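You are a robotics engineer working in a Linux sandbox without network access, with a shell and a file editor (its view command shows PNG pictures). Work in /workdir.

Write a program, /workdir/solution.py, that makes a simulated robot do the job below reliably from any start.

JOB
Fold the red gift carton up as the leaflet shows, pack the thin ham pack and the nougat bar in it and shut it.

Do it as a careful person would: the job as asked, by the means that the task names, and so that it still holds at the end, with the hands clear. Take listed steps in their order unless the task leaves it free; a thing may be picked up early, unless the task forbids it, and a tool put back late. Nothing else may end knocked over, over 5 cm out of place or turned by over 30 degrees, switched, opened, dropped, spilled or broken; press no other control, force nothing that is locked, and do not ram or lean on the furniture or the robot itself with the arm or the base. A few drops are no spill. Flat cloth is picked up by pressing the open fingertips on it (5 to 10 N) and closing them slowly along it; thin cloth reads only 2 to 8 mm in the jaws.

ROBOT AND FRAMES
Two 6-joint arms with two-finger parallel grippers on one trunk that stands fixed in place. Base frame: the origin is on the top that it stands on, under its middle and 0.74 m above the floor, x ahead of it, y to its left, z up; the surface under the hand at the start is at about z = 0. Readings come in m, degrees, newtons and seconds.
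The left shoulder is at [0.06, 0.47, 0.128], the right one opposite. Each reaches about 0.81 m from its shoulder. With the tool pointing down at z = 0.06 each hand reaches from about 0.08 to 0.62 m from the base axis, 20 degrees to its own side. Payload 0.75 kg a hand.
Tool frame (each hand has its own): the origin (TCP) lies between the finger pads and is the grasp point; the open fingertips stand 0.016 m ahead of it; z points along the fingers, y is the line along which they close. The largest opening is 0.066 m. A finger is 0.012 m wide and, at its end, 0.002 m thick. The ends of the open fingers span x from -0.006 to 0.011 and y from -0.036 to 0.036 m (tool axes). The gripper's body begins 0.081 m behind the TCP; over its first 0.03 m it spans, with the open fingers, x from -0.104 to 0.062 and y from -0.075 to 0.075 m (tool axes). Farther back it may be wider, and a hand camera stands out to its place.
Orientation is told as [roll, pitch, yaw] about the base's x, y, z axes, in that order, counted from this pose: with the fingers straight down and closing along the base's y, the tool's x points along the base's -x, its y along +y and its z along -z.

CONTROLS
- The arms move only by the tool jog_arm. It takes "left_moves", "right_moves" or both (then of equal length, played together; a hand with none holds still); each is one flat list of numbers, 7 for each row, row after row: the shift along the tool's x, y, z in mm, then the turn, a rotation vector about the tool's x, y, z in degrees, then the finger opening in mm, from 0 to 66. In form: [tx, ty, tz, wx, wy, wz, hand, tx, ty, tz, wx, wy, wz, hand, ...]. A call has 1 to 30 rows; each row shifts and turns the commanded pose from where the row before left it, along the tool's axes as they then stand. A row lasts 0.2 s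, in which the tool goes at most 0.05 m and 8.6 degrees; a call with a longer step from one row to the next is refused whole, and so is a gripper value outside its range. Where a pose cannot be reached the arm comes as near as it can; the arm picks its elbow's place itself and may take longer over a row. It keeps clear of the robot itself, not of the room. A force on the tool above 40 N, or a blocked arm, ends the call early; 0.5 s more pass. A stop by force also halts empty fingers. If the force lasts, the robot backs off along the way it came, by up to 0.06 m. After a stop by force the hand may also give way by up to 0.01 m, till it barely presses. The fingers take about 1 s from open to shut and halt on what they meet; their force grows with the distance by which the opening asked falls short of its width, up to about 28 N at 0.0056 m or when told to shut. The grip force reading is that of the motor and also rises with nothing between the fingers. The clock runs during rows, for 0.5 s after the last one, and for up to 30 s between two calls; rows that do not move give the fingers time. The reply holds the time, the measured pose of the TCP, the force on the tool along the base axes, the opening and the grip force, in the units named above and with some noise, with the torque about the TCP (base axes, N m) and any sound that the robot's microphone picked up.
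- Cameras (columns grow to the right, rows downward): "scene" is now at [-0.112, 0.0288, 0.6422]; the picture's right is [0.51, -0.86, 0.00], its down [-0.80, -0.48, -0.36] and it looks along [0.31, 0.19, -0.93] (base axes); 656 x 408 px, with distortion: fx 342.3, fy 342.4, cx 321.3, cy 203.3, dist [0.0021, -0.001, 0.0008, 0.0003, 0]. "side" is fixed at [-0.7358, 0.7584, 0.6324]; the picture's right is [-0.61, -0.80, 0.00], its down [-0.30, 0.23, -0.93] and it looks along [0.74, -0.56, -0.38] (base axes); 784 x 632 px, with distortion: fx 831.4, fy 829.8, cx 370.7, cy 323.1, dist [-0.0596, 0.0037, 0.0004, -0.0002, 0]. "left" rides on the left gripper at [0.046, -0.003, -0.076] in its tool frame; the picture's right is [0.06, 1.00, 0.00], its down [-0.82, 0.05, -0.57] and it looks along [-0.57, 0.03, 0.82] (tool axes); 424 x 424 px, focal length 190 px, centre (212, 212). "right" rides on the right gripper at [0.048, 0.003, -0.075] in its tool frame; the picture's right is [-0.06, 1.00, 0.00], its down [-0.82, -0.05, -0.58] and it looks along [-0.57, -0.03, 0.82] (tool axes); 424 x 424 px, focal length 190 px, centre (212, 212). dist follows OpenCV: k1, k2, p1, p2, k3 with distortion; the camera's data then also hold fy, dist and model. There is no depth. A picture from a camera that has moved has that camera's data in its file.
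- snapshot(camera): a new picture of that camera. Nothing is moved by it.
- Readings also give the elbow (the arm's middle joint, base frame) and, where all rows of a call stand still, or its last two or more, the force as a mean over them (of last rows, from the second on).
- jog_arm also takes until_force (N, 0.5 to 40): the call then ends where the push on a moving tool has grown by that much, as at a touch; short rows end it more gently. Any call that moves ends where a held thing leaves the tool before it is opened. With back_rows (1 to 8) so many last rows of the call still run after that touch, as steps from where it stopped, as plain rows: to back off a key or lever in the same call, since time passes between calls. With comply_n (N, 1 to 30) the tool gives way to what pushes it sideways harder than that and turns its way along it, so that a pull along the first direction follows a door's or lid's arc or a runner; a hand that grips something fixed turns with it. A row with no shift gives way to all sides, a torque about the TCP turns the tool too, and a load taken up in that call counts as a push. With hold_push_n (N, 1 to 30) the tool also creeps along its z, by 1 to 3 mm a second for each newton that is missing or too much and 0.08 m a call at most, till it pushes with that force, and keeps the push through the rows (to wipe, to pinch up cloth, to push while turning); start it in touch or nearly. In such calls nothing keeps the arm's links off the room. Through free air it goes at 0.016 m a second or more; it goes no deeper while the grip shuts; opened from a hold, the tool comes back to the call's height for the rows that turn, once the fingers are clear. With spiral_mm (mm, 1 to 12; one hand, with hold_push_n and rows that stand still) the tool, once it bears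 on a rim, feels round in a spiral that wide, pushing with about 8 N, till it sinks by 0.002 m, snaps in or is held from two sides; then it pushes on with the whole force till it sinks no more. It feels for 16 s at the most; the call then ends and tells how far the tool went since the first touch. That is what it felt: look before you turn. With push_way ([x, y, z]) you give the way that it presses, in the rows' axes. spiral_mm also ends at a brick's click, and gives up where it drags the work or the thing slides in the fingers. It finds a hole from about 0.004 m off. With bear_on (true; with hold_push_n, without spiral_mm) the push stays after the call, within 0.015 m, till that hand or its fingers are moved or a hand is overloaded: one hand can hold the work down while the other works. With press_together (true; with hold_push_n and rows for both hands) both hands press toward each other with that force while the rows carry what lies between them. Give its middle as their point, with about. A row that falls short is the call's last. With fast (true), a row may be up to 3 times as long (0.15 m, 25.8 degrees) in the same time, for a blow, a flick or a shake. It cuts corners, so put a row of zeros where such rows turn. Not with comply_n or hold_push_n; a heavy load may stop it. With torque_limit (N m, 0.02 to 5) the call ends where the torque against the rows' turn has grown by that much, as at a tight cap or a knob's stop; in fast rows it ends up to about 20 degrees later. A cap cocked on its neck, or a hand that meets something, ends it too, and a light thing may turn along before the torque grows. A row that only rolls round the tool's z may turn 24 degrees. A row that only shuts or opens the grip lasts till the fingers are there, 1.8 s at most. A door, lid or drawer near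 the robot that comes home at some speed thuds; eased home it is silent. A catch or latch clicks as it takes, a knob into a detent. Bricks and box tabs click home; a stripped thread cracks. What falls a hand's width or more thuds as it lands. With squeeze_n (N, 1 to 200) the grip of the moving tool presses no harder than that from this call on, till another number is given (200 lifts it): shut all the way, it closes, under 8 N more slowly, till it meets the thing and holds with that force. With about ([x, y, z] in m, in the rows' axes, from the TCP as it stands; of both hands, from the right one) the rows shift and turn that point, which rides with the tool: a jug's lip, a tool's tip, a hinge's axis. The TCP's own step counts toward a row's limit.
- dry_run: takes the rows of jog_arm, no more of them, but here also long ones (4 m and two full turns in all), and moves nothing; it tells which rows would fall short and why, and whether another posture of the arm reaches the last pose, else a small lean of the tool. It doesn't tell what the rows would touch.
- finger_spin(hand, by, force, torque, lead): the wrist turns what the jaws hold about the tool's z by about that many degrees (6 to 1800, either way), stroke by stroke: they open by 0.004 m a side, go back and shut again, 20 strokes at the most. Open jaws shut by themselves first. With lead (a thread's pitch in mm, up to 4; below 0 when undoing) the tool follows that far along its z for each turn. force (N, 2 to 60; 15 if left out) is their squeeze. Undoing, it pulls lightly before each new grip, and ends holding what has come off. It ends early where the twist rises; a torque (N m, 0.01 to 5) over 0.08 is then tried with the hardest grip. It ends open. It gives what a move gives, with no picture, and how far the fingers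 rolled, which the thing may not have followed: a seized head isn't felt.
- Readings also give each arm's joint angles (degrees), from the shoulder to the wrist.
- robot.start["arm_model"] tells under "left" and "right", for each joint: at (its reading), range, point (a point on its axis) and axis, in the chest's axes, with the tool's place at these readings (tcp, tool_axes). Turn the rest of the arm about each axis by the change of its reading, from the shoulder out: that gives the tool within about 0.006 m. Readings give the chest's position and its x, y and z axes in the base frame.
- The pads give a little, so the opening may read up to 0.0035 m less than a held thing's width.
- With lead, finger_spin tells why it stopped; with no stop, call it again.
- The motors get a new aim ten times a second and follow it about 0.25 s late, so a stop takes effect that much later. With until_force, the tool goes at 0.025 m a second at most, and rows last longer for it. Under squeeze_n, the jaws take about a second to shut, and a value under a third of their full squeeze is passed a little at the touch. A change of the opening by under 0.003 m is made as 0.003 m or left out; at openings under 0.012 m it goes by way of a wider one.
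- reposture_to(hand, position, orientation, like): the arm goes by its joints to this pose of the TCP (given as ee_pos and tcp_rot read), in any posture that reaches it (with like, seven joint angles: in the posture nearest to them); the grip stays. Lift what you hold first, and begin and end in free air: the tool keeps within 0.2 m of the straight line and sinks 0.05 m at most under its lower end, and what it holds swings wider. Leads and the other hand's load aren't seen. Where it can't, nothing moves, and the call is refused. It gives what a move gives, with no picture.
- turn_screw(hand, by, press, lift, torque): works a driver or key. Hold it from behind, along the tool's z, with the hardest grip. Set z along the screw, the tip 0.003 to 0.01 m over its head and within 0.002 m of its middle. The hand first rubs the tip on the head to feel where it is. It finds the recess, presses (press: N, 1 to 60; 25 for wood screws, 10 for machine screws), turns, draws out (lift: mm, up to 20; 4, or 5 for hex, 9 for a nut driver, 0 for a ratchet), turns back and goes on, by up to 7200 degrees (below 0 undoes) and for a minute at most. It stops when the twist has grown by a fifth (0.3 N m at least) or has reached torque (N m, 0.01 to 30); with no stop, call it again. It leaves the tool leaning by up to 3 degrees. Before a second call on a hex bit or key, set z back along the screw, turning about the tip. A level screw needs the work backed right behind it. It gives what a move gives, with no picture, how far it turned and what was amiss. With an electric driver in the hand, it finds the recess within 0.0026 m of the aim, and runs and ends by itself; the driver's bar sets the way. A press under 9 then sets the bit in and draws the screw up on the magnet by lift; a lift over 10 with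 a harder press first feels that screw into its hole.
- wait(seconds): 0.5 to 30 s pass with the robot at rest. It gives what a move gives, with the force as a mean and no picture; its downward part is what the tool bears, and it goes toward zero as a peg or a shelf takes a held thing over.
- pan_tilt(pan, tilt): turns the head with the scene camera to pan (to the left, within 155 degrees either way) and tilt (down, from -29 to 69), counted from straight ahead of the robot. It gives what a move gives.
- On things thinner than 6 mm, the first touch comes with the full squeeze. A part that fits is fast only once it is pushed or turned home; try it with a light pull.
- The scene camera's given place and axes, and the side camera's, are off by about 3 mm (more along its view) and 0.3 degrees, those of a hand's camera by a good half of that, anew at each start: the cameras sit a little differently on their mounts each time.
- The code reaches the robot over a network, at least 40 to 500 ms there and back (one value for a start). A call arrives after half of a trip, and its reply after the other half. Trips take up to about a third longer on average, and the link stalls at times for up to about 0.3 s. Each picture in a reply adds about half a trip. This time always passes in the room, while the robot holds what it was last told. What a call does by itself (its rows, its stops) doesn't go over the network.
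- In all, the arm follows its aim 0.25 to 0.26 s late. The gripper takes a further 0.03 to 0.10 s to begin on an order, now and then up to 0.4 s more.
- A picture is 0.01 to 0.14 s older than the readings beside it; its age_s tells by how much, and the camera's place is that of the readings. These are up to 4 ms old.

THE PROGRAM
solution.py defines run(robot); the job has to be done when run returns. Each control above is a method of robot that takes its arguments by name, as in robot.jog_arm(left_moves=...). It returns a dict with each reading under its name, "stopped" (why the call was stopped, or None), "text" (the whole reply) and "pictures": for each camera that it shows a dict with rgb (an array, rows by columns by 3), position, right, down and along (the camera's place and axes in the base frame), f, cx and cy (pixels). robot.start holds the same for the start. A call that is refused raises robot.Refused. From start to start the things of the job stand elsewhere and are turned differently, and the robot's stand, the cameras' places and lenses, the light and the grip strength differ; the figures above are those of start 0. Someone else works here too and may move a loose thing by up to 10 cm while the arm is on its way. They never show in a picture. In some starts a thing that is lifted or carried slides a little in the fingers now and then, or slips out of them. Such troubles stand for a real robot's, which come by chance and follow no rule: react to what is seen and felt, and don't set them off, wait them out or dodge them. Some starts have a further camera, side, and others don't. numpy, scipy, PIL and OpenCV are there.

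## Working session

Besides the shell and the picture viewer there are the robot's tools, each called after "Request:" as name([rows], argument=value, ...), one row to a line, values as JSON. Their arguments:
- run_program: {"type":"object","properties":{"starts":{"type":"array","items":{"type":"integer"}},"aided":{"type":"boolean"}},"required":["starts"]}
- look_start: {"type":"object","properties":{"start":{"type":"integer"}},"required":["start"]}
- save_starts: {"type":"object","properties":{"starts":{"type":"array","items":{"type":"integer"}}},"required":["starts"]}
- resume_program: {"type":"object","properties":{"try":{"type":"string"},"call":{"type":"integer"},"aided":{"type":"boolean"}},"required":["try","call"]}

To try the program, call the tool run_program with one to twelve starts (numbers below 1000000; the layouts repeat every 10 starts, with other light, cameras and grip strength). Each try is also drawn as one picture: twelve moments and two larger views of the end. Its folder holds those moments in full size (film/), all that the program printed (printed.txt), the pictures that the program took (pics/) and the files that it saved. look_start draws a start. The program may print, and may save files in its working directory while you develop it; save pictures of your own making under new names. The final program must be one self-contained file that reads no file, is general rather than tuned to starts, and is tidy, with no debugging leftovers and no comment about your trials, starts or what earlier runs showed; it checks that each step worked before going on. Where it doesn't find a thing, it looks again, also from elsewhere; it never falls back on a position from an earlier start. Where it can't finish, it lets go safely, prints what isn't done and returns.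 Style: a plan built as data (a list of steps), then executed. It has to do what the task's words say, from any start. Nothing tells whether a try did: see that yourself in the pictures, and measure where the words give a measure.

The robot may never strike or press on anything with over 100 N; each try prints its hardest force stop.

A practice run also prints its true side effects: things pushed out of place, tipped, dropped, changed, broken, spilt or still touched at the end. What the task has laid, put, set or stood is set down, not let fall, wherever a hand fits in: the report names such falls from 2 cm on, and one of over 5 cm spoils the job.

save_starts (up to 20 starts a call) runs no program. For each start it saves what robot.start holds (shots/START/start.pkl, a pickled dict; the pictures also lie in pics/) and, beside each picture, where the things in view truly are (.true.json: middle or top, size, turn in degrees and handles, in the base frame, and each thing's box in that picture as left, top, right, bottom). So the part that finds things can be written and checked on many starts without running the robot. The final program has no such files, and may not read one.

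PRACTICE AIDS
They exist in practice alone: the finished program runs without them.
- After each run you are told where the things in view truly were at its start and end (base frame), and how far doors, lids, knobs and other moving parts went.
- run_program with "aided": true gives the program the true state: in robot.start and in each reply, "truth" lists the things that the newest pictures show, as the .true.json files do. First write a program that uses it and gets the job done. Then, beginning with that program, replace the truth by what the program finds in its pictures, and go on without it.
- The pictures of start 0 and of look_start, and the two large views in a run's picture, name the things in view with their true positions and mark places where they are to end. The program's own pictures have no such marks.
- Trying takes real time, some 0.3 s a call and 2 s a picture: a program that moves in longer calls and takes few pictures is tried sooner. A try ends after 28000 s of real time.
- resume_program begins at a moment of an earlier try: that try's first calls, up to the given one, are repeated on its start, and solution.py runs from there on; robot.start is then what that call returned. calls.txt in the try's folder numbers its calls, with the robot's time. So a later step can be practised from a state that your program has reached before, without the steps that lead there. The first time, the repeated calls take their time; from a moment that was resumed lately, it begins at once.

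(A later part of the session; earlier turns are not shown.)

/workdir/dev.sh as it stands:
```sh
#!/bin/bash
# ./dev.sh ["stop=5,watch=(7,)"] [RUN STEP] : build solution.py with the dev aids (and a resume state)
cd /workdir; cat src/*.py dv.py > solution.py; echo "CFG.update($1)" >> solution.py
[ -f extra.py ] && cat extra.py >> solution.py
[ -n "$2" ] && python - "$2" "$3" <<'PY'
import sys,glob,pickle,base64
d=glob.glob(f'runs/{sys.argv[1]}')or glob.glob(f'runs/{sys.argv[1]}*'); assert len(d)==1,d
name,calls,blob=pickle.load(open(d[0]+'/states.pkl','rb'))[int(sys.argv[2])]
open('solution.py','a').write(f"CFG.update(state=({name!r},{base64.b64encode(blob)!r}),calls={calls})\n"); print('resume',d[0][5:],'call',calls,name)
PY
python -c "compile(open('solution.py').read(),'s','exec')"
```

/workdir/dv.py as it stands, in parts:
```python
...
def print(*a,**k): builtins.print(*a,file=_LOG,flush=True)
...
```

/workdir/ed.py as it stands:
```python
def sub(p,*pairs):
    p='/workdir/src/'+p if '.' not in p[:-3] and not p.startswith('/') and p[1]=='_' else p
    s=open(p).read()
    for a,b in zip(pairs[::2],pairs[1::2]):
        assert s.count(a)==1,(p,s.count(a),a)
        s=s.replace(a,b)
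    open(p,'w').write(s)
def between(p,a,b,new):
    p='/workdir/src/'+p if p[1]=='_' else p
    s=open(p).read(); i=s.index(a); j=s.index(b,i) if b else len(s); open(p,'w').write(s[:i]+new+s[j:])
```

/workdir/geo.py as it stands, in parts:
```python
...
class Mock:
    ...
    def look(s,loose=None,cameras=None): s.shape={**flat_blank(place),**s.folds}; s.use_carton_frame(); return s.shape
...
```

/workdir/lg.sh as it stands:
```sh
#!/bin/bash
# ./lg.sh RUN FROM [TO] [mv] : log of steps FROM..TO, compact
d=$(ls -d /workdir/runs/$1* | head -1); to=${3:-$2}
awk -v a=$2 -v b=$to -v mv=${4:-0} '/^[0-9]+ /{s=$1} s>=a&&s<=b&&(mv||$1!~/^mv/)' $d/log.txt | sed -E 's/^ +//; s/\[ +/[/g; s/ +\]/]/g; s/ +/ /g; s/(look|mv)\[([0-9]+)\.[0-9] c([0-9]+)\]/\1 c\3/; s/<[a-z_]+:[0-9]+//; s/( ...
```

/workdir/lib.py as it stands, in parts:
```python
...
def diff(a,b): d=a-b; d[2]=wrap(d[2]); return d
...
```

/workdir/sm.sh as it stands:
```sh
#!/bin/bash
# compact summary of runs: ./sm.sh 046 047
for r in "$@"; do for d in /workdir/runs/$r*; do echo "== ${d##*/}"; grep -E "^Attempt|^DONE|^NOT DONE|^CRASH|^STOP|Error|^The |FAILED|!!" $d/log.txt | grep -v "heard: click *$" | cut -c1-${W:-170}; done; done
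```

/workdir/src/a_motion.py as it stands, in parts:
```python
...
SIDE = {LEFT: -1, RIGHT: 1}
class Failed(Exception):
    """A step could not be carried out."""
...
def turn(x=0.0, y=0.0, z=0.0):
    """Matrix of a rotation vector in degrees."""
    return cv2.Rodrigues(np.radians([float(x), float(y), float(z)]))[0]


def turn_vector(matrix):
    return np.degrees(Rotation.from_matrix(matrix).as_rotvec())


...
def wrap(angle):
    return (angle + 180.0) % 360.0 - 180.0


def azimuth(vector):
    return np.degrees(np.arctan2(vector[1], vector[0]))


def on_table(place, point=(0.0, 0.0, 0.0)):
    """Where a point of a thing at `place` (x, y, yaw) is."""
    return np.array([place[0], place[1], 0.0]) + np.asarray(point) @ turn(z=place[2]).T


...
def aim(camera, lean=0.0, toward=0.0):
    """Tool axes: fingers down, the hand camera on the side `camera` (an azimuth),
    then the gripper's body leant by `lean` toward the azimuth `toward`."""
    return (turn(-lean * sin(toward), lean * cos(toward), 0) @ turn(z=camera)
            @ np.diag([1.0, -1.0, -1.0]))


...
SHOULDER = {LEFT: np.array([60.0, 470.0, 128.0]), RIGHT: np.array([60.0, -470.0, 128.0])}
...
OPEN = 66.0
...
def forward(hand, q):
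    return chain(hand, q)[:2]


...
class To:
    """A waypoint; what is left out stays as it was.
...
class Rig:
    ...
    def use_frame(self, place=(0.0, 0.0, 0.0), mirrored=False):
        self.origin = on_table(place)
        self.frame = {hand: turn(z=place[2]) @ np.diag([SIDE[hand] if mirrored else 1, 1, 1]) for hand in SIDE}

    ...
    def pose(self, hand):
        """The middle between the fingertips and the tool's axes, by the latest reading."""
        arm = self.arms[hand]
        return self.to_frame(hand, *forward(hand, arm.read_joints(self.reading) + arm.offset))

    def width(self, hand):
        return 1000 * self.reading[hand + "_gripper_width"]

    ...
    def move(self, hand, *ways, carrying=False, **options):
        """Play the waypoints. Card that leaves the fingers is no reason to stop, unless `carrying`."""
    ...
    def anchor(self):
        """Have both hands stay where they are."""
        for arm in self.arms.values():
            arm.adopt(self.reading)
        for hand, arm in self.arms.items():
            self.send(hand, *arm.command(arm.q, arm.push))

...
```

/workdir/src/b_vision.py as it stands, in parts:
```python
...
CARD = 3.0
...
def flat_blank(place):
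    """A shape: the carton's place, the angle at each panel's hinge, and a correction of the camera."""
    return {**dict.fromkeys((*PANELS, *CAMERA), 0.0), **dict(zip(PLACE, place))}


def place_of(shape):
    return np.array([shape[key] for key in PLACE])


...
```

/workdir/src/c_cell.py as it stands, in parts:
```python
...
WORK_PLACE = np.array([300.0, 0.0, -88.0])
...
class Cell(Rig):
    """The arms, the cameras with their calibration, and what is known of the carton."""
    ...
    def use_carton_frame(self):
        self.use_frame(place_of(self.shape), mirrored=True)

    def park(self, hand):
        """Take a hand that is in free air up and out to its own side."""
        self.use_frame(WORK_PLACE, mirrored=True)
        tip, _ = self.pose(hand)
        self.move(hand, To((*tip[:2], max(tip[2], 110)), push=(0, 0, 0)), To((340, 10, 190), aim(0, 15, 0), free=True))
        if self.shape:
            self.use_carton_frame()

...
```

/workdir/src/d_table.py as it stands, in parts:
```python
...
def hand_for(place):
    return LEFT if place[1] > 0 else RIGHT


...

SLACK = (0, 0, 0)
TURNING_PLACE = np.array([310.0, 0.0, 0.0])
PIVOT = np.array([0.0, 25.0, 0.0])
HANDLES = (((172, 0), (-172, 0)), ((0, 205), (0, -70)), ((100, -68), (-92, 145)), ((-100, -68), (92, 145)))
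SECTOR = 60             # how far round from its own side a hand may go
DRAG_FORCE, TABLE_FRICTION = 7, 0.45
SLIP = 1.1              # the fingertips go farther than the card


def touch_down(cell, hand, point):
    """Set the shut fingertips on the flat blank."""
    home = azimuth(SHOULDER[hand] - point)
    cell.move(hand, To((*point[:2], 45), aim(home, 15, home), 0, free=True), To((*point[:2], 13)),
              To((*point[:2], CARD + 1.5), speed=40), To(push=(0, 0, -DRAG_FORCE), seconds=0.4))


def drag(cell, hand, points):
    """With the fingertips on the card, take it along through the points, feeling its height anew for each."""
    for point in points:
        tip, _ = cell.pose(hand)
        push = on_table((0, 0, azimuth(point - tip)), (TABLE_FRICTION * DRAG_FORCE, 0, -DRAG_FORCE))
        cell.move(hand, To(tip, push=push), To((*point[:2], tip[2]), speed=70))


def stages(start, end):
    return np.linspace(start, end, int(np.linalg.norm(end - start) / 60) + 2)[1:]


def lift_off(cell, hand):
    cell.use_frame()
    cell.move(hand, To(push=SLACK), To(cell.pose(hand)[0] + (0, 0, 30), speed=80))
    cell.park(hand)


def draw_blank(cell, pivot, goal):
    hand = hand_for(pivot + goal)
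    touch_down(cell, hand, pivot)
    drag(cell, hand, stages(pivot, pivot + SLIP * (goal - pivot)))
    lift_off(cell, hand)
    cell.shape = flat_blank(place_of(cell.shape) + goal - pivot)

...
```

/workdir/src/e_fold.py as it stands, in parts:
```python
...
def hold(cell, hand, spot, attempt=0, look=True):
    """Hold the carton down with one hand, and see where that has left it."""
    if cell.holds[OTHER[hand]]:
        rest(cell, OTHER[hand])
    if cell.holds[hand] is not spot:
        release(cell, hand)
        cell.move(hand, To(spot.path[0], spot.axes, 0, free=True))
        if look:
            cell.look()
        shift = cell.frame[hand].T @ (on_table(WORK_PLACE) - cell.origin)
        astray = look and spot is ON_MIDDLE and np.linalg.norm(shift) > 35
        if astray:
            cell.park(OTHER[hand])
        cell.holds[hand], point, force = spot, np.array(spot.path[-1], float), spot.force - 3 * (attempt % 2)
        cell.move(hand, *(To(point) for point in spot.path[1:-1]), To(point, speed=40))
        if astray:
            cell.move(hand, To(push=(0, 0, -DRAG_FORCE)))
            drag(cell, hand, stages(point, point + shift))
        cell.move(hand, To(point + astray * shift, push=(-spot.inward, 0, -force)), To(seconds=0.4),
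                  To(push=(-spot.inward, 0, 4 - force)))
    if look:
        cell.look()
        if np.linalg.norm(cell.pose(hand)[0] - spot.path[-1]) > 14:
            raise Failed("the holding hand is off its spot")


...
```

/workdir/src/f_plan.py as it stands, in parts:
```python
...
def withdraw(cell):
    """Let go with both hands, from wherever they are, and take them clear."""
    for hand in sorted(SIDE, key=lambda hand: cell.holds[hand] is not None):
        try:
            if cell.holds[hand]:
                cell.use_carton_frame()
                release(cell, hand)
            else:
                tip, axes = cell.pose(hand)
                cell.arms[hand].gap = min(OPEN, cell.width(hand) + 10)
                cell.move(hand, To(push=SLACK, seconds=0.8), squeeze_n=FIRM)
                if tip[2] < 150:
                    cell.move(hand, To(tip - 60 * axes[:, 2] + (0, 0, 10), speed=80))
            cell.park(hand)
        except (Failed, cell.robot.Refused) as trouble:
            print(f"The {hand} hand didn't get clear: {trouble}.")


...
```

Request:
resume_program(try="051_start0", call=74, aided=true)

```text
start 0: the program ran to its end; ended at 563 s after 142 calls; force stops 0; side effects: none; picture: runs/052_start0/film.png
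truly, at the start (base frame, m): red gift carton middle [0.316, 0.006, 0.002], turned -80.0 degrees; thin ham pack middle [0.217, 0.285, 0.009], turned -9.0 degrees; red gift carton inside top [0.32, 0.006, 0.003], turned -80.0 degrees; nougat bar middle [0.104, -0.055, 0.008], turned 67.0 degrees; red gift carton right outer wall middle [0.336, -0.105, 0.002], turned to -0.0 degrees (shut 90.0, open 0.0); red gift carton right wall top middle [0.341, -0.135, 0.002], turned to -0.0 degrees (shut 90.0, open 0.0); red gift carton right inner wall middle [0.346, -0.163, 0.002], turned to -0.0 degrees (shut 90.0, open 0.0); red gift carton right back ear middle [0.401, -0.082, 0.002], turned to 0.0 degrees (shut 90.0, open 0.0); red gift carton right front ear middle [0.267, -0.106, 0.002], turned to -0.0 degrees (shut 90.0, open 0.0); red gift carton back wall middle [0.385, 0.018, 0.002], turned to -0.0 degrees (shut 90.0, open 0.0); red gift carton front wall middle [0.247, -0.007, 0.002], turned to 0.0 degrees (shut 90.0, open 0.0); gift box leaflet middle [0.626, 0.24, 0.133], turned -75.0 degrees; red gift carton right lid wing middle [0.469, -0.062, 0.002], turned to 0.0 degrees (shut 90.0, open 0.0); red gift carton lid middle [0.452, 0.03, 0.002], turned to -0.0 degrees (shut 90.0, open 0.0); red gift carton left inner wall middle [0.286, 0.174, 0.002], turned to -0.0 degrees (shut 90.0, open 0.0); red gift carton left lid wing middle [0.435, 0.122, 0.002], turned to 0.0 degrees (shut 90.0, open 0.0)
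truly, at the end (base frame, m): red gift carton middle [0.335, -0.007, 0.002], turned -113.0 degrees; thin ham pack middle [0.094, 0.26, 0.009], turned -91.0 degrees; red gift carton inside top [0.339, -0.008, 0.003], turned -113.0 degrees; nougat bar middle [0.092, -0.256, 0.008], turned 90.0 degrees; barrel lid middle [0.31, -0.455, 0.014], turned -90.0 degrees; round nozzle middle [0.215, -0.488, 0.029], turned -90.0 degrees; red gift carton right inner wall middle [0.27, -0.165, 0.002], turned to 0.1 degrees (shut 90.0, open 0.0); sealing ring middle [0.31, -0.54, 0.005], turned -90.0 degrees; red gift carton right wall top middle [0.281, -0.138, 0.002], turned to -0.1 degrees (shut 90.0, open 0.0); red gift carton left inner wall middle [0.401, 0.152, 0.003], turned to 0.7 degrees (shut 90.0, open 0.0); star nozzle middle [0.215, -0.553, 0.029], turned -90.0 degrees; red gift carton right back ear middle [0.36, -0.126, 0.002], turned to 0.4 degrees (shut 90.0, open 0.0); red gift carton right lid wing middle [0.427, -0.146, 0.002], turned to 0.2 degrees (shut 90.0, open 0.0); red gift carton left front ear middle [0.311, 0.113, 0.002], turned to 0.3 degrees (shut 90.0, open 0.0); red gift carton left wall top middle [0.39, 0.125, 0.002], turned to 0.8 degrees (shut 90.0, open 0.0); red gift carton right outer wall middle [0.292, -0.11, 0.002], turned to 0.1 degrees (shut 90.0, open 0.0)
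truly, parts that move: red gift carton right outer wall turns from 90 (shut) to 0 (open) degrees: -0 at the start, -0 to 0.3 on the way, 0.1 at the end; red gift carton right wall top turns from 90 (shut) to 0 (open) degrees: -0 at the start, -0.2 to -0 on the way, -0.1 at the end; red gift carton right inner wall turns from 90 (shut) to 0 (open) degrees: -0 at the start, -0 to 0.2 on the way, 0.1 at the end; red gift carton right back ear turns from 90 (shut) to 0 (open) degrees: 0 at the start, 0 to 0.4 on the way, 0.4 at the end; red gift carton right front ear turns from 90 (shut) to 0 (open) degrees: -0 at the start, -0 to 0.3 on the way, 0.2 at the end; red gift carton back wall turns from 90 (shut) to 0 (open) degrees: -0 at the start, -0 to 0.1 on the way, 0 at the end; red gift carton front wall turns from 90 (shut) to 0 (open) degrees: 0 at the start, 0 to 0.3 on the way, 0.2 at the end; red gift carton right lid wing turns from 90 (shut) to 0 (open) degrees: 0 at the start, 0 to 0.2 on the way, 0.2 at the end
```

```bash
cd /workdir; d=$(ls -d runs/052*); grep -E "RES|!!|CRASH|Error" $d/log.txt | cut -c1-150; ./lg.sh 052 4 4 1 | grep "edge:" | cut -c1-110
```

```text
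RES left 0 15 7 (0, 90) 30 -> [ 0. 58.] 0.0
RES left 0 15 7 (0, -90) -30 -> [  8. -70.] 0.0
RES left 60 0 9 (0, 90) 30 -> [ 8.2 68.7] -3.0
RES left 60 0 9 (0, -90) -30 -> [ -0.8 -67.7] -4.0
RES left 60 0 9 (0, 60) 50 -> [11.  30.1] -2.0
RES left 60 0 9 (0, -60) -50 -> [ -6.  -27.9] -2.0
RES left 0 0 7 (0, 90) 30 -> [-0.  66.1] -2.0
RES left 0 0 7 (0, -90) -30 -> [  1.9 -81.9] -2.0
RES edge right 30 4 -> [6.  0.6] 9.0
RES edge right -30 4 -> [-11.8   2.4] -27.0
RES edge left 30 4 -> [-10.2   3.4] 26.0
RES edge left -30 4 -> [12.2 -4.4] -26.0
look c160 edge:1599 err[-2.8 -2.2 0.7] n297/0.99 moved[80.8 6.2 -2]
c164 edge:1603 r to[268 -176 1] e[1 0.3 0.6] F[-1 -2 15] w0.0 
c165 edge:1606 r to[303 -188 2] e[-3.9 5.7 1.8] F[-7 0 9] w0.0 
c166 edge:1606 r to[339 -194 3] e[-1.3 2.6 1.3] F[-6 -0 7] w0.0 
c167 edge:1606 r to[375 -191 5] e[-0.9 3.7 -0.2] F[-8 -3 8] w0.0 
look c174 edge:1599 err[-2.8 -1.5 0.3] n293/0.99 moved[0.5 6.1 9]
c178 edge:1603 r to[410 -178 1] e[0.6 -0.7 0.4] F[-5 -4 13] w0.0 
c179 edge:1606 r to[376 -186 1] e[5.6 -1.5 0.1] F[8 4 1] w0.0 
c180 edge:1606 r to[341 -187 2] e[5.8 -3.9 0] F[8 0 3] w0.0 
c181 edge:1606 r to[306 -181 2] e[8 -4.7 0] F[7 -1 4] w0.0 
look c188 edge:1599 err[-1.7 -2.4 0.4] n295/0.99 moved[-7.8 -10.5 -27]
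c193 edge:1603 l to[448 134 1] e[-1 0.1 1.1] F[-2 1 13] w0.0 
c194 edge:1606 l to[418 153 2] e[2.4 2 0.3] F[8 -5 2] w0.0 
c195 edge:1606 l to[385 165 2] e[1.6 4.1 -0.1] F[7 -2 2] w0.0 
c196 edge:1606 l to[351 170 2] e[3.5 5.6 -0.3] F[8 -2 3] w0.0 
look c203 edge:1599 err[-3.1 -1.8 0.4] n296/0.99 moved[5.2 -9.7 26]
c207 edge:1603 l to[255 164 1] e[-1.7 2 1.1] F[-1 5 14] w0.0 
c208 edge:1606 l to[289 176 2] e[-0.2 0.1 -0] F[-5 2 8] w0.0 
c209 edge:1606 l to[325 180 2] e[-0.1 -0.9 0] F[-6 2 6] w0.0 
c210 edge:1606 l to[362 178 2] e[-1.5 1.6 0.2] F[-6 3 5] w0.0 
```

```bash
cd /workdir; python - <<'E'
from ed import *
between('d_table.py','SLACK = (0, 0, 0)',None,'''SLACK = (0, 0, 0)
TURNING_PLACE = np.array([310.0, 0.0, 0.0])
PIVOT = np.array([0.0, 25.0, 0.0])
DRAG_FORCE, TABLE_FRICTION = 7, 0.45
SLIP = 1.2              # the fingertips go farther than the card


def touch_down(cell, hand, point, force):
    """Set the shut fingertips on something flat."""
    home = azimuth(SHOULDER[hand] - point)
    cell.move(hand, To((*point[:2], 45), aim(home, 15, home), 0, free=True), To(point + (0, 0, 10)),
              To(point + (0, 0, 1), speed=40), To(push=(0, 0, -force), seconds=0.4))


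def drag(cell, hand, start, end):
    """With the fingertips on the card, take it along, feeling its height anew at each stage."""
    for point in np.linspace(start, end, int(np.linalg.norm(end - start) / 60) + 2)[1:]:
        tip, _ = cell.pose(hand)
        push = on_table((0, 0, azimuth(point - tip)), (TABLE_FRICTION * DRAG_FORCE, 0, -DRAG_FORCE))
        cell.move(hand, To(tip, push=push), To((*point[:2], tip[2]), speed=45))


def lift_off(cell, hand):
    cell.move(hand, To(push=SLACK), To(cell.pose(hand)[0] + (0, 0, 30), speed=80))
    cell.park(hand)


def draw_blank(cell, pivot, goal):
    hand, way = hand_for(pivot + goal), goal - pivot
    touch_down(cell, hand, pivot + (0, 0, CARD), DRAG_FORCE)
    drag(cell, hand, pivot, goal + way * min(SLIP - 1, 20 / np.linalg.norm(way)))
    lift_off(cell, hand)
    cell.shape = flat_blank(place_of(cell.shape) + way)


def turn_blank(cell, goal, angle):
    """Push an end flap sideways by its edge. The blank then turns about a point on its other half."""
    place, sense = place_of(cell.shape), np.sign(angle)

    def turned(side, point, angle):
        centre = on_table(place, (-side * 75, 35, 0))
        return centre + turn(z=angle) @ (on_table(place, point) - centre)

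    side = min(SIDE.values(), key=lambda side: np.linalg.norm(turned(side, PIVOT, angle) - goal))
    edge = (side * 165, -side * sense * 44, 0)
    path = [turned(side, edge, step) for step in (-4 * sense, *np.linspace(0, angle, int(abs(angle) / 8) + 2))]
    hand = hand_for(path[0] + path[-1])
    touch_down(cell, hand, path[0], 3)
    height = (0, 0, cell.pose(hand)[0][2])
    cell.move(hand, *(To(point + height, push=on_table((0, 0, azimuth(point - before)), (2.5, 0, -3)), speed=45)
                      for before, point in zip(path, path[1:])))
    lift_off(cell, hand)
    cell.shape = flat_blank((*turned(side, (0, 0, 0), angle)[:2], place[2] + angle))


def slide_blank(cell, attempt):
    """Draw and turn the blank with the fingertips to where both hands can work on it."""
    for _ in range(14):
        place = place_of(cell.look())
        pivot, angle = on_table(place, PIVOT), wrap(WORK_PLACE[2] - place[2])
        goal = TURNING_PLACE if abs(angle) > 25 else on_table(WORK_PLACE, PIVOT)
        cell.use_frame()
        if np.linalg.norm(goal - pivot) > (55 if abs(angle) > 2.5 else 12):
            draw_blank(cell, pivot, goal)
        elif abs(angle) > 2.5:
            turn_blank(cell, goal, angle / np.ceil(abs(angle) / 32))
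        else:
            return
    raise Failed("the blank doesn't come to the work place")
''')
sub('e_fold.py','drag(cell, hand, stages(point, point + shift))','drag(cell, hand, point, point + shift)')
sub('f_plan.py','''                cell.arms[hand].gap = min(OPEN, cell.width(hand) + 10)
''','''                cell.arms[hand].gap = min(OPEN, cell.width(hand) + 10) * (cell.width(hand) > 1)
''')
E
rm extra.py; ./dev.sh "stop=4"
```

```text
(no output)
```

Request:
run_program(starts=[4,9,5], aided=true)

```text
start 4: the program ran to its end; ended at 301 s after 121 calls; force stops 4, the hardest at 40 N; side effects: none; picture: runs/053_start4/film.png
truly, at the start (base frame, m): red gift carton middle [0.231, 0.181, 0.002], turned 82.0 degrees; thin ham pack middle [0.265, 0.525, 0.009], turned -87.0 degrees; red gift carton inside top [0.227, 0.181, 0.003], turned 82.0 degrees; nougat bar middle [0.285, -0.136, 0.008], turned -24.0 degrees; sealing ring middle [0.31, -0.49, 0.005], turned -90.0 degrees; barrel lid middle [0.31, -0.405, 0.014], turned -90.0 degrees; nozzle holder middle [0.312, -0.572, 0.016], turned -80.0 degrees; round nozzle middle [0.215, -0.437, 0.029], turned -90.0 degrees; star nozzle middle [0.215, -0.502, 0.029], turned -90.0 degrees; nozzle block middle [0.215, -0.532, 0.027], turned -90.0 degrees; flat nozzle middle [0.215, -0.567, 0.029], turned -90.0 degrees; red gift carton right inner wall middle [0.254, 0.351, 0.002], turned to -0.0 degrees (shut 90.0, open 0.0); red gift carton right wall top middle [0.25, 0.322, 0.002], turned to -0.0 degrees (shut 90.0, open 0.0); red gift carton right outer wall middle [0.246, 0.292, 0.002], turned to -0.0 degrees (shut 90.0, open 0.0); red gift carton right front ear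 middle [0.312, 0.272, 0.002], turned to -0.0 degrees (shut 90.0, open 0.0); red gift carton right back ear middle [0.177, 0.29, 0.002], turned to 0.0 degrees (shut 90.0, open 0.0)
truly, at the end (base frame, m): red gift carton middle [0.322, -0.049, 0.002], turned 2.0 degrees; thin ham pack middle [0.265, 0.525, 0.009], turned -87.0 degrees; red gift carton inside top [0.322, -0.045, 0.003], turned 2.0 degrees; nougat bar middle [0.083, -0.258, 0.008], turned 90.0 degrees; barrel lid middle [0.31, -0.405, 0.014], turned -90.0 degrees; round nozzle middle [0.215, -0.437, 0.029], turned -90.0 degrees; sealing ring middle [0.31, -0.49, 0.005], turned -90.0 degrees; star nozzle middle [0.215, -0.502, 0.029], turned -90.0 degrees; red gift carton tuck flap middle [0.316, 0.154, 0.002], turned to -0.0 degrees (shut 90.0, open 0.0); nozzle block middle [0.215, -0.532, 0.027], turned -90.0 degrees; nozzle holder middle [0.312, -0.572, 0.016], turned -80.0 degrees; flat nozzle middle [0.215, -0.567, 0.029], turned -90.0 degrees; red gift carton front wall middle [0.324, -0.119, 0.002], turned to 0.1 degrees (shut 90.0, open 0.0); red gift carton left front ear middle [0.223, -0.12, 0.002], turned to 0.0 degrees (shut 90.0, open 0.0); gift box leaflet middle [0.593, 0.275, 0.133], turned -73.0 degrees; red gift carton lid middle [0.318, 0.089, 0.002], turned to 0.0 degrees (shut 90.0, open 0.0)
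truly, parts that move: red gift carton right inner wall turns from 90 (shut) to 0 (open) degrees: -0 at the start, -0 to 0.1 on the way, 0.1 at the end; red gift carton right wall top turns from 90 (shut) to 0 (open) degrees: -0 at the start, -0.1 to -0 on the way, -0.1 at the end; red gift carton right outer wall turns from 90 (shut) to 0 (open) degrees: -0 at the start, -0 to 0.1 on the way, -0 at the end; red gift carton right front ear turns from 90 (shut) to 0 (open) degrees: -0 at the start, -0 to -0 on the way, 0 at the end; red gift carton right back ear turns from 90 (shut) to 0 (open) degrees: 0 at the start, 0 to 0.1 on the way, 0.1 at the end; red gift carton front wall turns from 90 (shut) to 0 (open) degrees: 0 at the start, 0 to 0.1 on the way, 0.1 at the end; red gift carton right lid wing turns from 90 (shut) to 0 (open) degrees: 0 at the start, 0 to 0 on the way, 0 at the end; red gift carton back wall turns from 90 (shut) to 0 (open) degrees: -0 at the start, -0.1 to 0.1 on the way, 0 at the end
NOT DONE slide the blank between the arms

start 9: the program ran to its end; ended at 380 s after 132 calls; force stops 2, the hardest at 40 N; side effects: none; picture: runs/053_start9/film.png
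truly, at the start (base frame, m): red gift carton middle [0.306, 0.181, 0.002], turned 121.0 degrees; thin ham pack middle [0.32, 0.498, 0.009], turned 95.0 degrees; red gift carton inside top [0.302, 0.179, 0.003], turned 121.0 degrees; nougat bar middle [0.31, -0.115, 0.008], turned -114.0 degrees; sealing ring middle [0.31, -0.49, 0.005], turned -90.0 degrees; barrel lid middle [0.31, -0.405, 0.014], turned -90.0 degrees; nozzle holder middle [0.312, -0.572, 0.016], turned -80.0 degrees; star nozzle middle [0.215, -0.502, 0.029], turned -90.0 degrees; round nozzle middle [0.215, -0.437, 0.029], turned -90.0 degrees; nozzle block middle [0.215, -0.532, 0.027], turned -90.0 degrees; flat nozzle middle [0.215, -0.567, 0.029], turned -90.0 degrees; red gift carton right front ear middle [0.313, 0.302, 0.002], turned to -0.0 degrees (shut 90.0, open 0.0); red gift carton right inner wall middle [0.218, 0.328, 0.002], turned to -0.0 degrees (shut 90.0, open 0.0); red gift carton right wall top middle [0.233, 0.303, 0.002], turned to -0.0 degrees (shut 90.0, open 0.0); red gift carton right outer wall middle [0.248, 0.277, 0.002], turned to -0.0 degrees (shut 90.0, open 0.0); red gift carton right back ear middle [0.195, 0.232, 0.002], turned to 0.0 degrees (shut 90.0, open 0.0)
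truly, at the end (base frame, m): red gift carton middle [0.304, 0.001, 0.002], turned -87.0 degrees; thin ham pack middle [0.32, 0.498, 0.009], turned 95.0 degrees; red gift carton inside top [0.308, 0.001, 0.003], turned -87.0 degrees; nougat bar middle [0.09, -0.254, 0.008], turned -89.0 degrees; barrel lid middle [0.31, -0.405, 0.014], turned -90.0 degrees; round nozzle middle [0.215, -0.437, 0.029], turned -90.0 degrees; sealing ring middle [0.31, -0.49, 0.005], turned -90.0 degrees; star nozzle middle [0.215, -0.502, 0.029], turned -90.0 degrees; red gift carton right inner wall middle [0.312, -0.17, 0.002], turned to 0.0 degrees (shut 90.0, open 0.0); red gift carton left inner wall middle [0.295, 0.172, 0.002], turned to 0.0 degrees (shut 90.0, open 0.0); red gift carton right wall top middle [0.31, -0.141, 0.002], turned to -0.0 degrees (shut 90.0, open 0.0); red gift carton left wall top middle [0.297, 0.143, 0.002], turned to -0.0 degrees (shut 90.0, open 0.0); nozzle block middle [0.215, -0.532, 0.027], turned -90.0 degrees; nozzle holder middle [0.312, -0.572, 0.016], turned -80.0 degrees; red gift carton right outer wall middle [0.309, -0.111, 0.002], turned to 0.0 degrees (shut 90.0, open 0.0); flat nozzle middle [0.215, -0.567, 0.029], turned -90.0 degrees
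truly, parts that move: red gift carton right front ear turns from 90 (shut) to 0 (open) degrees: -0 at the start, -0 to -0 on the way, 0 at the end; red gift carton right inner wall turns from 90 (shut) to 0 (open) degrees: -0 at the start, -0 to 0.1 on the way, 0 at the end; red gift carton right wall top turns from 90 (shut) to 0 (open) degrees: -0 at the start, -0.1 to -0 on the way, -0 at the end; red gift carton right outer wall turns from 90 (shut) to 0 (open) degrees: -0 at the start, -0 to 0.1 on the way, 0 at the end; red gift carton right back ear turns from 90 (shut) to 0 (open) degrees: 0 at the start, 0 to 0.1 on the way, 0.1 at the end; red gift carton front wall turns from 90 (shut) to 0 (open) degrees: 0 at the start, 0 to 0.1 on the way, 0.1 at the end; red gift carton back wall turns from 90 (shut) to 0 (open) degrees: -0 at the start, -0.1 to 0.1 on the way, 0 at the end; red gift carton right lid wing turns from 90 (shut) to 0 (open) degrees: 0 at the start, 0 to 0.1 on the way, 0.1 at the end

start 5: the program ran to its end; ended at 254 s after 113 calls; force stops 0; side effects: none; picture: runs/053_start5/film.png
truly, at the start (base frame, m): red gift carton middle [0.352, 0.146, 0.002], turned -37.0 degrees; thin ham pack middle [0.128, 0.218, 0.009], turned 68.0 degrees; red gift carton inside top [0.355, 0.149, 0.003], turned -37.0 degrees; nougat bar middle [0.291, -0.198, 0.008], turned 113.0 degrees; red gift carton right front ear middle [0.391, 0.03, 0.002], turned to -0.0 degrees (shut 90.0, open 0.0); red gift carton front wall middle [0.31, 0.09, 0.002], turned to 0.0 degrees (shut 90.0, open 0.0); red gift carton right outer wall middle [0.442, 0.077, 0.002], turned to -0.0 degrees (shut 90.0, open 0.0); red gift carton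 right wall top middle [0.465, 0.059, 0.002], turned to -0.0 degrees (shut 90.0, open 0.0); red gift carton right inner wall middle [0.488, 0.041, 0.002], turned to -0.0 degrees (shut 90.0, open 0.0); red gift carton right back ear middle [0.474, 0.138, 0.002], turned to 0.0 degrees (shut 90.0, open 0.0); red gift carton left front ear middle [0.231, 0.153, 0.002], turned to -0.0 degrees (shut 90.0, open 0.0); red gift carton left back ear middle [0.314, 0.261, 0.002], turned to 0.0 degrees (shut 90.0, open 0.0); red gift carton left lid wing middle [0.363, 0.312, 0.002], turned to 0.0 degrees (shut 90.0, open 0.0); red gift carton back wall middle [0.395, 0.201, 0.002], turned to -0.0 degrees (shut 90.0, open 0.0); red gift carton left wall top middle [0.24, 0.232, 0.002], turned to -0.0 degrees (shut 90.0, open 0.0); red gift carton left outer wall middle [0.263, 0.214, 0.002], turned to -0.0 degrees (shut 90.0, open 0.0)
truly, at the end (base frame, m): red gift carton middle [0.304, 0.009, 0.002], turned -88.0 degrees; thin ham pack middle [0.088, 0.25, 0.009], turned 90.0 degrees; red gift carton inside top [0.308, 0.009, 0.003], turned -88.0 degrees; nougat bar middle [0.091, -0.255, 0.008], turned 90.0 degrees; barrel lid middle [0.31, -0.505, 0.014], turned -90.0 degrees; red gift carton left inner wall middle [0.297, 0.18, 0.002], turned to 0.1 degrees (shut 90.0, open 0.0); red gift carton right inner wall middle [0.311, -0.162, 0.002], turned to 0.0 degrees (shut 90.0, open 0.0); red gift carton left wall top middle [0.298, 0.151, 0.002], turned to -0.0 degrees (shut 90.0, open 0.0); round nozzle middle [0.215, -0.538, 0.029], turned -90.0 degrees; red gift carton right wall top middle [0.31, -0.133, 0.002], turned to -0.0 degrees (shut 90.0, open 0.0); red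 gift carton left outer wall middle [0.299, 0.121, 0.002], turned to 0.0 degrees (shut 90.0, open 0.0); red gift carton right outer wall middle [0.309, -0.103, 0.002], turned to 0.0 degrees (shut 90.0, open 0.0); red gift carton left back ear middle [0.368, 0.113, 0.002], turned to 0.1 degrees (shut 90.0, open 0.0); red gift carton left front ear middle [0.231, 0.107, 0.002], turned to 0.0 degrees (shut 90.0, open 0.0); sealing ring middle [0.31, -0.59, 0.005], turned -90.0 degrees; red gift carton right back ear middle [0.377, -0.089, 0.002], turned to 0.0 degrees (shut 90.0, open 0.0)
truly, parts that move: red gift carton right front ear turns from 90 (shut) to 0 (open) degrees: -0 at the start, -0 to -0 on the way, 0 at the end; red gift carton front wall turns from 90 (shut) to 0 (open) degrees: 0 at the start, 0 to 0.1 on the way, 0.1 at the end; red gift carton right outer wall turns from 90 (shut) to 0 (open) degrees: -0 at the start, -0 to 0.1 on the way, 0 at the end; red gift carton right wall top turns from 90 (shut) to 0 (open) degrees: -0 at the start, -0.1 to -0 on the way, -0 at the end; red gift carton right inner wall turns from 90 (shut) to 0 (open) degrees: -0 at the start, -0 to 0.1 on the way, 0 at the end; red gift carton right back ear turns from 90 (shut) to 0 (open) degrees: 0 at the start, 0 to 0 on the way, 0 at the end; red gift carton left front ear turns from 90 (shut) to 0 (open) degrees: -0 at the start, -0 to -0 on the way, 0 at the end; red gift carton left back ear turns from 90 (shut) to 0 (open) degrees: 0 at the start, 0 to 0.1 on the way, 0.1 at the end
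```

```bash
cd /workdir; ./sm.sh 053; for s in 4 9 5; do echo == $s; ./lg.sh 053_start$s 4 4 1 | grep -E "^look|turn_blank|touch_down" | sed -E 's/^look c[0-9]+ slide_blank:[0-9]+//; s/^c[0-9]+ //' | cut -c1-90; done
```

```text
== 053_start4
      !! 229.2 jog_arm turn_blank:1002<slide_blank:1018 stopped in row 4 (right hand): the force on the tool passed its limit at 40 N (the readings are from after the sto
Attempt 1 to slide the blank between the arms failed: a move ended early (stopped in row 4 (right hand): the force on the tool passed its limit at 40 N (the readings are 
      !! 248.9 jog_arm turn_blank:1002<slide_blank:1018 stopped in row 4 (right hand): the force on the tool passed its limit at 40 N (the readings are from after the sto
Attempt 2 to slide the blank between the arms failed: a move ended early (stopped in row 4 (right hand): the force on the tool passed its limit at 40 N (the readings are 
      !! 268.8 jog_arm turn_blank:1002<slide_blank:1018 stopped in row 4 (right hand): the force on the tool passed its limit at 40 N (the readings are from after the sto
Attempt 3 to slide the blank between the arms failed: a move ended early (stopped in row 4 (right hand): the force on the tool passed its limit at 40 N (the readings are 
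      !! 288.6 jog_arm turn_blank:1002<slide_blank:1018 stopped in row 4 (right hand): the force on the tool passed its limit at 40 N (the readings are from after the sto
Attempt 4 to slide the blank between the arms failed: a move ended early (stopped in row 4 (right hand): the force on the tool passed its limit at 40 N (the readings are 
NOT DONE from slide the blank between the arms
== 053_start5
Attempt 1 to put the nougat bar aside failed: the nougat bar has been moved.
STOP
== 053_start9
      !! 221.4 jog_arm turn_blank:1002<slide_blank:1018 stopped in row 4 (left hand): the force on the tool passed its limit at 40 N (the readings are from after the stop
Attempt 1 to slide the blank between the arms failed: a move ended early (stopped in row 4 (left hand): the force on the tool passed its limit at 40 N (the readings are f
      !! 243.0 jog_arm turn_blank:1002<slide_blank:1018 stopped in row 4 (left hand): the force on the tool passed its limit at 40 N (the readings are from after the stop
Attempt 2 to slide the blank between the arms failed: a move ended early (stopped in row 4 (left hand): the force on the tool passed its limit at 40 N (the readings are f
STOP
== 4
 err[1.1 -1.9 0.5] n296/0.99 
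touch_down:963 l to[208 185 4] e[0.1 0.8 1.4] F[-0 5 20] w0.0 
 err[2.1 -2.9 0.5] n296/0.99 moved[-169.1 -125.8 -3]
touch_down:963 l to[305 170 1] e[0.5 0.4 2] F[-2 4 17] w0.0 
turn_blank:1002 l to[429 124 3] e[0.4 -0.8 0.6] F[-4 2 3] w0.0 
 err[3.1 -1.9 0.4] n293/0.99 moved[-21.6 -35.8 -27]
touch_down:963 r to[318 -194 1] e[-0.5 -0.2 0.5] F[-0 -1 11] w0.0 
turn_blank:1002 r to[198 -121 2] e[0.2 0.3 0.1] F[0 -4 4] w0.0 
 err[3 -0.6 0.5] n296/0.99 moved[-0.1 45.6 -24]
touch_down:963 l to[445 128 1] e[0.6 1.4 2.2] F[-2 3 13] w0.0 
turn_blank:1002 l to[487 -2 3] e[2.7 -0.1 0.4] F[-5 7 4] w0.0 
 err[3.8 0.7 -0.1] n296/0.97 moved[-25.5 -37.4 -26]
touch_down:963 r to[169 -114 1] e[-0.2 0.2 0.3] F[-0 -1 10] w0.0 
!! 229.2 jog_arm turn_blank:1002 stopped in row 4 (right hand): the force on the tool pass
 err[3.9 0.7 -0] n297/0.98 
touch_down:963 r to[169 -114 1] e[-0.1 -0.7 0.2] F[0 -3 12] w0.0 
!! 248.9 jog_arm turn_blank:1002 stopped in row 4 (right hand): the force on the tool pass
 err[3.9 0.7 -0] n297/0.98 
touch_down:963 r to[169 -114 1] e[-0.4 0.2 0.3] F[-0 -2 14] w0.0 
!! 268.8 jog_arm turn_blank:1002 stopped in row 4 (right hand): the force on the tool pass
 err[3.9 0.7 -0] n298/0.98 
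touch_down:963 r to[169 -114 1] e[-0.4 -0.3 0.2] F[-0 -3 13] w0.0 
!! 288.6 jog_arm turn_blank:1002 stopped in row 4 (right hand): the force on the tool pass
== 9
 err[-6.4 -2.2 -0.6] n293/0.98 
touch_down:963 l to[290 164 4] e[0.3 1.3 0.6] F[-0 2 13] w0.0 
 err[-6.2 -1.1 -0.3] n294/0.99 moved[-158.1 61.2 -3]
touch_down:963 l to[319 178 1] e[0.9 0.5 1.4] F[-2 3 16] w0.0 
turn_blank:1002 l to[179 119 2] e[0.2 -0.8 -0.6] F[1 2 3] w0.0 
 err[-5.3 1.1 -0.1] n296/0.99 moved[-1.9 49.7 27]
touch_down:963 r to[395 -159 1] e[-0.1 1.3 0.1] F[-1 -2 11] w0.0 
turn_blank:1002 r to[453 -23 1] e[2.5 -0.4 0.4] F[-3 -7 5] w0.0 
 err[-4.5 3.1 -0.7] n296/0.98 moved[29.1 -46.8 28]
touch_down:963 l to[150 122 1] e[0.2 1.2 -1.2] F[-0 2 11] w0.0 
!! 221.4 jog_arm turn_blank:1002 stopped in row 4 (left hand): the force on the tool passe
 err[-4.5 3 -0.7] n294/0.98 
touch_down:963 l to[150 122 1] e[-0.3 2.3 -1.4] F[1 1 9] w0.0 
!! 243.0 jog_arm turn_blank:1002 stopped in row 4 (left hand): the force on the tool passe
 err[-4.5 3 -0.7] n296/0.98 
touch_down:963 l to[150 122 1] e[-0.9 1.4 -1.2] F[1 1 6] w0.0 
turn_blank:1002 l to[116 0 -0] e[0.1 -0.8 0.3] F[-0 5 5] w0.0 
 err[-3.2 4.6 -0.6] n297/0.99 moved[8.3 47.4 20]
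touch_down:963 l to[458 -30 1] e[0.1 0.9 1.7] F[-3 5 8] w0.0 
turn_blank:1002 l to[412 88 3] e[-0.9 -0.4 -0.1] F[4 -5 1] w0.0 
 err[-0 5.4 -0.9] n297/0.99 moved[26.3 -32.8 27]
touch_down:963 r to[90 -33 1] e[0.4 0.4 0.7] F[0 -2 12] w0.0 
turn_blank:1002 r to[160 -146 2] e[-1.2 0.2 -0.1] F[-1 5 1] w0.0 
 err[2.4 5.1 -0.4] n292/0.98 moved[-1.5 41.7 23]
touch_down:963 r to[153 -125 1] e[0.6 -0.2 0.7] F[1 -2 11] w0.0 
turn_blank:1002 r to[274 -204 2] e[-3 1.5 -0.2] F[-4 -1 2] w0.0 
 err[4.1 3.8 -0.9] n292/0.99 moved[0.5 47.4 26]
touch_down:963 l to[388 128 1] e[-0.4 0.3 1.8] F[-2 5 15] w0.0 
turn_blank:1002 l to[355 131 3] e[-0.6 -0.4 -0.7] F[4 -4 0] w0.0 
 err[4.6 3.2 -0.6] n293/0.99 moved[4.1 -5.9 4]
touch_down:963 r to[340 -36 4] e[-0.9 -0.5 -0] F[-0 -1 11] w0.0 
 err[4.2 3.2 -0.8] n292/0.99 moved[-34.4 -6.2 0]
== 5
 err[5.4 -0.5 -1] n295/1.00 
touch_down:963 l to[371 162 4] e[-1.4 -0.1 0.6] F[-3 3 17] w0.0 
 err[3.7 -1 -0.6] n295/0.99 moved[57.5 -139.5 0]
touch_down:963 r to[483 -55 1] e[-0.4 1.4 -2.1] F[-1 -0 7] w0.0 
turn_blank:1002 r to[396 -139 -1] e[0.8 -0.5 0.8] F[6 4 2] w0.0 
 err[3 0.8 -0.5] n296/0.99 moved[-25.1 -31.5 -26]
touch_down:963 l to[152 103 1] e[-1.1 -0.7 2.7] F[-1 6 18] w0.0 
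turn_blank:1002 l to[255 173 4] e[-5.1 -2.6 -1.1] F[-6 1 4] w0.0 
 err[3 1 -1] n290/0.99 moved[1.2 39.8 -20]
touch_down:963 r to[390 -152 1] e[0.5 1.1 -1.3] F[-1 -1 12] w0.0 
turn_blank:1002 r to[357 -157 -0] e[3.7 0.3 0.5] F[4 3 3] w0.0 
 err[2.9 1.9 -0.2] n293/1.00 moved[-2.8 -6.7 -5]
```

```bash
cd /workdir; python - <<'E'
from ed import *
between('d_table.py','def touch_down','def drag','''def touch_down(cell, hand, point, force, toward):
    """Set the shut fingertips on something flat, with the hand leaning toward an azimuth."""
    axes = aim(azimuth(SHOULDER[hand] - point), 15, toward)
    cell.move(hand, To((*point[:2], 45), axes, 0, free=True), To(point + (0, 0, 10)), To(point + (0, 0, 1), speed=40),
              To(push=(0, 0, -force), seconds=0.4))


''')
sub('d_table.py','touch_down(cell, hand, pivot + (0, 0, CARD), DRAG_FORCE)','touch_down(cell, hand, pivot + (0, 0, CARD), DRAG_FORCE, azimuth(SHOULDER[hand] - pivot))')
between('d_table.py','def turn_blank','def slide_blank','''def turn_blank(cell, goal, angle):
    """Push an end flap sideways by its edge. The blank then turns about a point on its other half."""
    place, sense = place_of(cell.shape), np.sign(angle)

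    def turned(side, point, angle):
        centre = on_table(place, (-side * 100, 35, 0))
        return centre + turn(z=angle) @ (on_table(place, point) - centre)

    def path_for(side):
        steps = (-3 * sense, *np.linspace(0, angle, int(abs(angle) / 8) + 2))
        return np.array([turned(side, (side * 165, -side * sense * 44, 0), step) for step in steps])

    def drawback(option):
        """A fingertip that is pushed straight away from its shoulder digs into the table."""
        hand, side = option
        path = path_for(side)
        reach = np.linalg.norm((path - SHOULDER[hand])[:, :2], axis=1)
        outward = np.diff(reach) / np.linalg.norm(np.diff(path, axis=0), axis=1)
        return (np.linalg.norm(turned(side, PIVOT, angle) - goal) + 400 * max(0, outward.max() - 0.5)
                + 3 * max(0, reach.max() - 580) + 3 * max(0, 120 - path[:, 0].min()))

    hand, side = min(((hand, side) for hand in SIDE for side in (-1, 1)), key=drawback)
    path = path_for(side)
    touch_down(cell, hand, path[0], 3, azimuth(path[-1] - path[0]))
    height = (0, 0, cell.pose(hand)[0][2])
    cell.move(hand, *(To(point + height, push=on_table((0, 0, azimuth(point - before)), (2, 0, -2)), speed=45)
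                      for before, point in zip(path, path[1:])))
    lift_off(cell, hand)
    cell.shape = flat_blank((*turned(side, (0, 0, 0), angle)[:2], place[2] + angle))


''')
sub('d_table.py','angle / np.ceil(abs(angle) / 32)','angle / np.ceil(abs(angle) / 30)','range(14)','range(16)')
E
cat > /tmp/t.py <<'E'
import sys; sys.argv=['x']
exec(open('/workdir/geo.py').read().split("if __name__")[0])
m=Mock(0); cell=Cell(m); m.rig=cell
def look(s,loose=None,cameras=None): s.use_carton_frame(); return s.shape
Cell.look=look; _t=touch_down; _n=nearest; dev=[0]
def nearest(hand,tip,axes,near,stride):
    q=_n(hand,tip,axes,near,stride); dev[0]=max(dev[0],np.linalg.norm(turn_vector(axes.T@forward(hand,q)[1]))); return q
def touch_down(cell,hand,p,f,t): print(f'{hand[0]}{"T" if f==3 else "D"}({p[0]:.0f},{p[1]:.0f})',end=' '); _t(cell,hand,p,f,t)
cell.anchor(); [cell.park(h) for h in SIDE]
for pl in ((316,6,-80),(255,159,-147),(170,224,-43),(290,275,-149),(231,181,82),(352,146,-37),(283,251,-109),(333,192,-67),(207,173,-80),(306,181,121)):
    cell.shape=flat_blank(pl); dev[0]=0
    try: slide_blank(cell,0)
    except Failed as e: print(e)
    print('|',round(dev[0]),m.bad)
E
python - < /tmp/t.py
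```

```text
rT(401,-146) | 0 []
lD(269,138) lT(466,62) rT(121,-74) lD(317,14) | 0 []
lD(187,242) lT(136,49) rT(437,-110) lD(301,21) | 0 []
lD(303,254) rT(130,-12) lT(459,79) rT(169,-141) rD(332,-24) | 0 []
lD(206,184) rT(370,-170) rT(234,-164) lD(228,49) lT(200,-143) lT(131,-27) lD(305,95) lT(130,13) rT(453,-87) lD(293,29) | 0 []
lD(367,166) lT(132,30) rT(446,-99) lD(297,25) | 0 []
lD(307,243) rT(194,-124) rD(360,-8) | 0 []
lD(356,202) rT(419,-137) rD(289,-3) | 0 []
lD(232,177) rT(386,-155) lD(311,1) | 0 []
lD(285,168) lT(298,180) rT(188,131) rD(256,-66) rT(164,106) rT(131,-10) rD(326,-84) lT(454,85) rT(133,-93) lD(314,10) | 0 []
```

```bash
cd /workdir; for s in 0 1 2 3 4 5 7; do for st in 12 17; do ./lg.sh 051_start$s $st $st 1 | awk -v t="$s/$st" '/close_end:125[245]/{sub(/\|H.*/,""); sub(/^c[0-9]+ close_end:[0-9]+ . to\[[^]]*\]/,""); o=o $0} /click/&&/heard/{o=o" CLICK"substr($4,11)} /^Attempt/{print t,o,"FAIL"; o=""} /check_fold/{print t,o,"ok"; o=""}' | sed 's/  */ /g' | cut -c1-170; done; done
```

```text
0/12 e[3.6 3.6 1.2] F[3 0 3] w29.3 e[0.1 2.5 0.4] F[-2 2 0] w8.7 e[0.3 1.5 0.2] F[0 2 6] w8.7 FAIL
0/12 e[-0.9 0 1.7] F[-1 1 3] w30.0 e[-0 -0.2 -0] F[-1 1 0] w8.7 e[0 -0.4 -0] F[-4 2 10] w8.7 CLICK1259 ok
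0/17 e[-1.6 2.4 2.7] F[2 0 2] w27.4 e[-0.4 2.6 2.2] F[-1 -0 5] w8.4 e[-0.5 2.5 2.1] F[-0 1 10] w8.4 CLICK1259 ok
1/12 e[3.3 7.6 4.2] F[2 1 2] w28.8 e[1.2 1.2 -0.1] F[-2 2 1] w8.6 e[1.3 1.1 -0.1] F[-0 2 7] w8.6 FAIL
1/12 e[-0.3 -1.5 1.7] F[1 -1 2] w28.8 e[0.6 -0.9 0.5] F[-4 2 2] w8.6 e[0.7 -1 0.5] F[-2 3 7] w8.6 CLICK1259 ok
1/17 e[-14.5 -3 21.7] F[1 -5 17] w29.5 e[-18.2 -3.8 17] F[-8 1 10] w7.9 e[-18.1 -3.9 17.1] F[-7 0 19] w7.6 FAIL
1/17 e[-2.9 8 22.4] F[6 0 20] w29.5 e[0.6 8.6 21.3] F[9 -1 21] w5.4 e[0.5 8.7 21.3] F[7 0 29] w5.4 FAIL
1/17 e[-2.3 6.4 22.3] F[9 -2 21] w29.5 e[1 7.1 21.1] F[12 -3 22] w6.1 e[1.1 7.1 21.1] F[12 -3 29] w5.4 FAIL
1/17 e[-2.2 7.4 22.4] F[7 -0 20] w29.5 e[1.5 7.9 21] F[12 -2 22] w5.0 e[1.4 8 21.1] F[8 -0 33] w5.0 FAIL
2/12 e[1.6 2.7 1.3] F[-0 0 2] w28.8 e[-0.9 0.4 -0.4] F[-4 3 0] w8.5 e[-0.8 0.2 -0.4] F[-2 2 7] w8.5 CLICK1259 ok
2/17 e[-2 0.9 1.5] F[1 -0 2] w30.0 e[0.2 1.3 0.8] F[0 0 1] w8.4 e[0.2 1.3 0.8] F[0 0 9] w8.4 CLICK1259 ok
3/12 e[-0.6 1 4.1] F[2 -0 1] w29.0 e[-0.4 1.5 3.3] F[1 0 1] w8.5 e[-0.3 1.5 3.2] F[-1 1 8] w8.5 FAIL
3/12 e[1.4 0.6 2.9] F[2 -0 1] w29.3 e[-0.5 0.2 1.6] F[-1 1 -0] w8.7 e[-0.4 -0.1 1.5] F[-1 0 7] w8.7 CLICK1259 ok
3/17 e[-1.2 0.9 2] F[2 -1 2] w29.0 e[-1.1 2.1 1.4] F[-1 1 3] w8.7 e[-1 2 1.3] F[-1 1 8] w8.5 CLICK1259 ok
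4/12 e[3.9 1.8 -1.3] F[1 0 3] w29.0 e[0.4 1.3 -1.3] F[-1 2 1] w8.7 e[0.7 1.3 -1.2] F[-2 2 8] w8.7 CLICK1259 ok
4/17 !! 973.3 jog_arm close_end:1252 stopped in row 8 (left hand): the held thing left the tool e[1.7 11.4 6.8] F[8 -1 6] w29.2 e[-4.8 11.3 7.4] F[-3 3 4] w20.7 e[1.1 10.
5/12 e[-1 1.5 0.7] F[-0 1 3] w28.9 e[1 1.9 -1.3] F[-1 2 3] w8.6 e[1 1.8 -1.4] F[-3 2 12] w8.6 CLICK1259 ok
5/17 e[-1.6 0.9 2.4] F[3 -0 3] w29.3 e[0.8 1.1 2.3] F[2 0 4] w8.5 e[0.8 1.1 2.2] F[-0 1 11] w8.5 CLICK1259 ok
7/12 e[-0.5 -0.9 -2.1] F[0 -0 2] w29.8 e[0.3 -1.1 -4.4] F[-2 2 -1] w8.6 e[0.4 -1.4 -4.4] F[-2 1 6] w8.6 CLICK1259 ok
7/17 e[-0.2 1.3 1.4] F[2 -1 0] w29.6 e[1.4 1.6 0.8] F[2 -1 4] w8.6 e[1.6 1.8 0.8] F[0 1 12] w8.6 CLICK1259 ok
```

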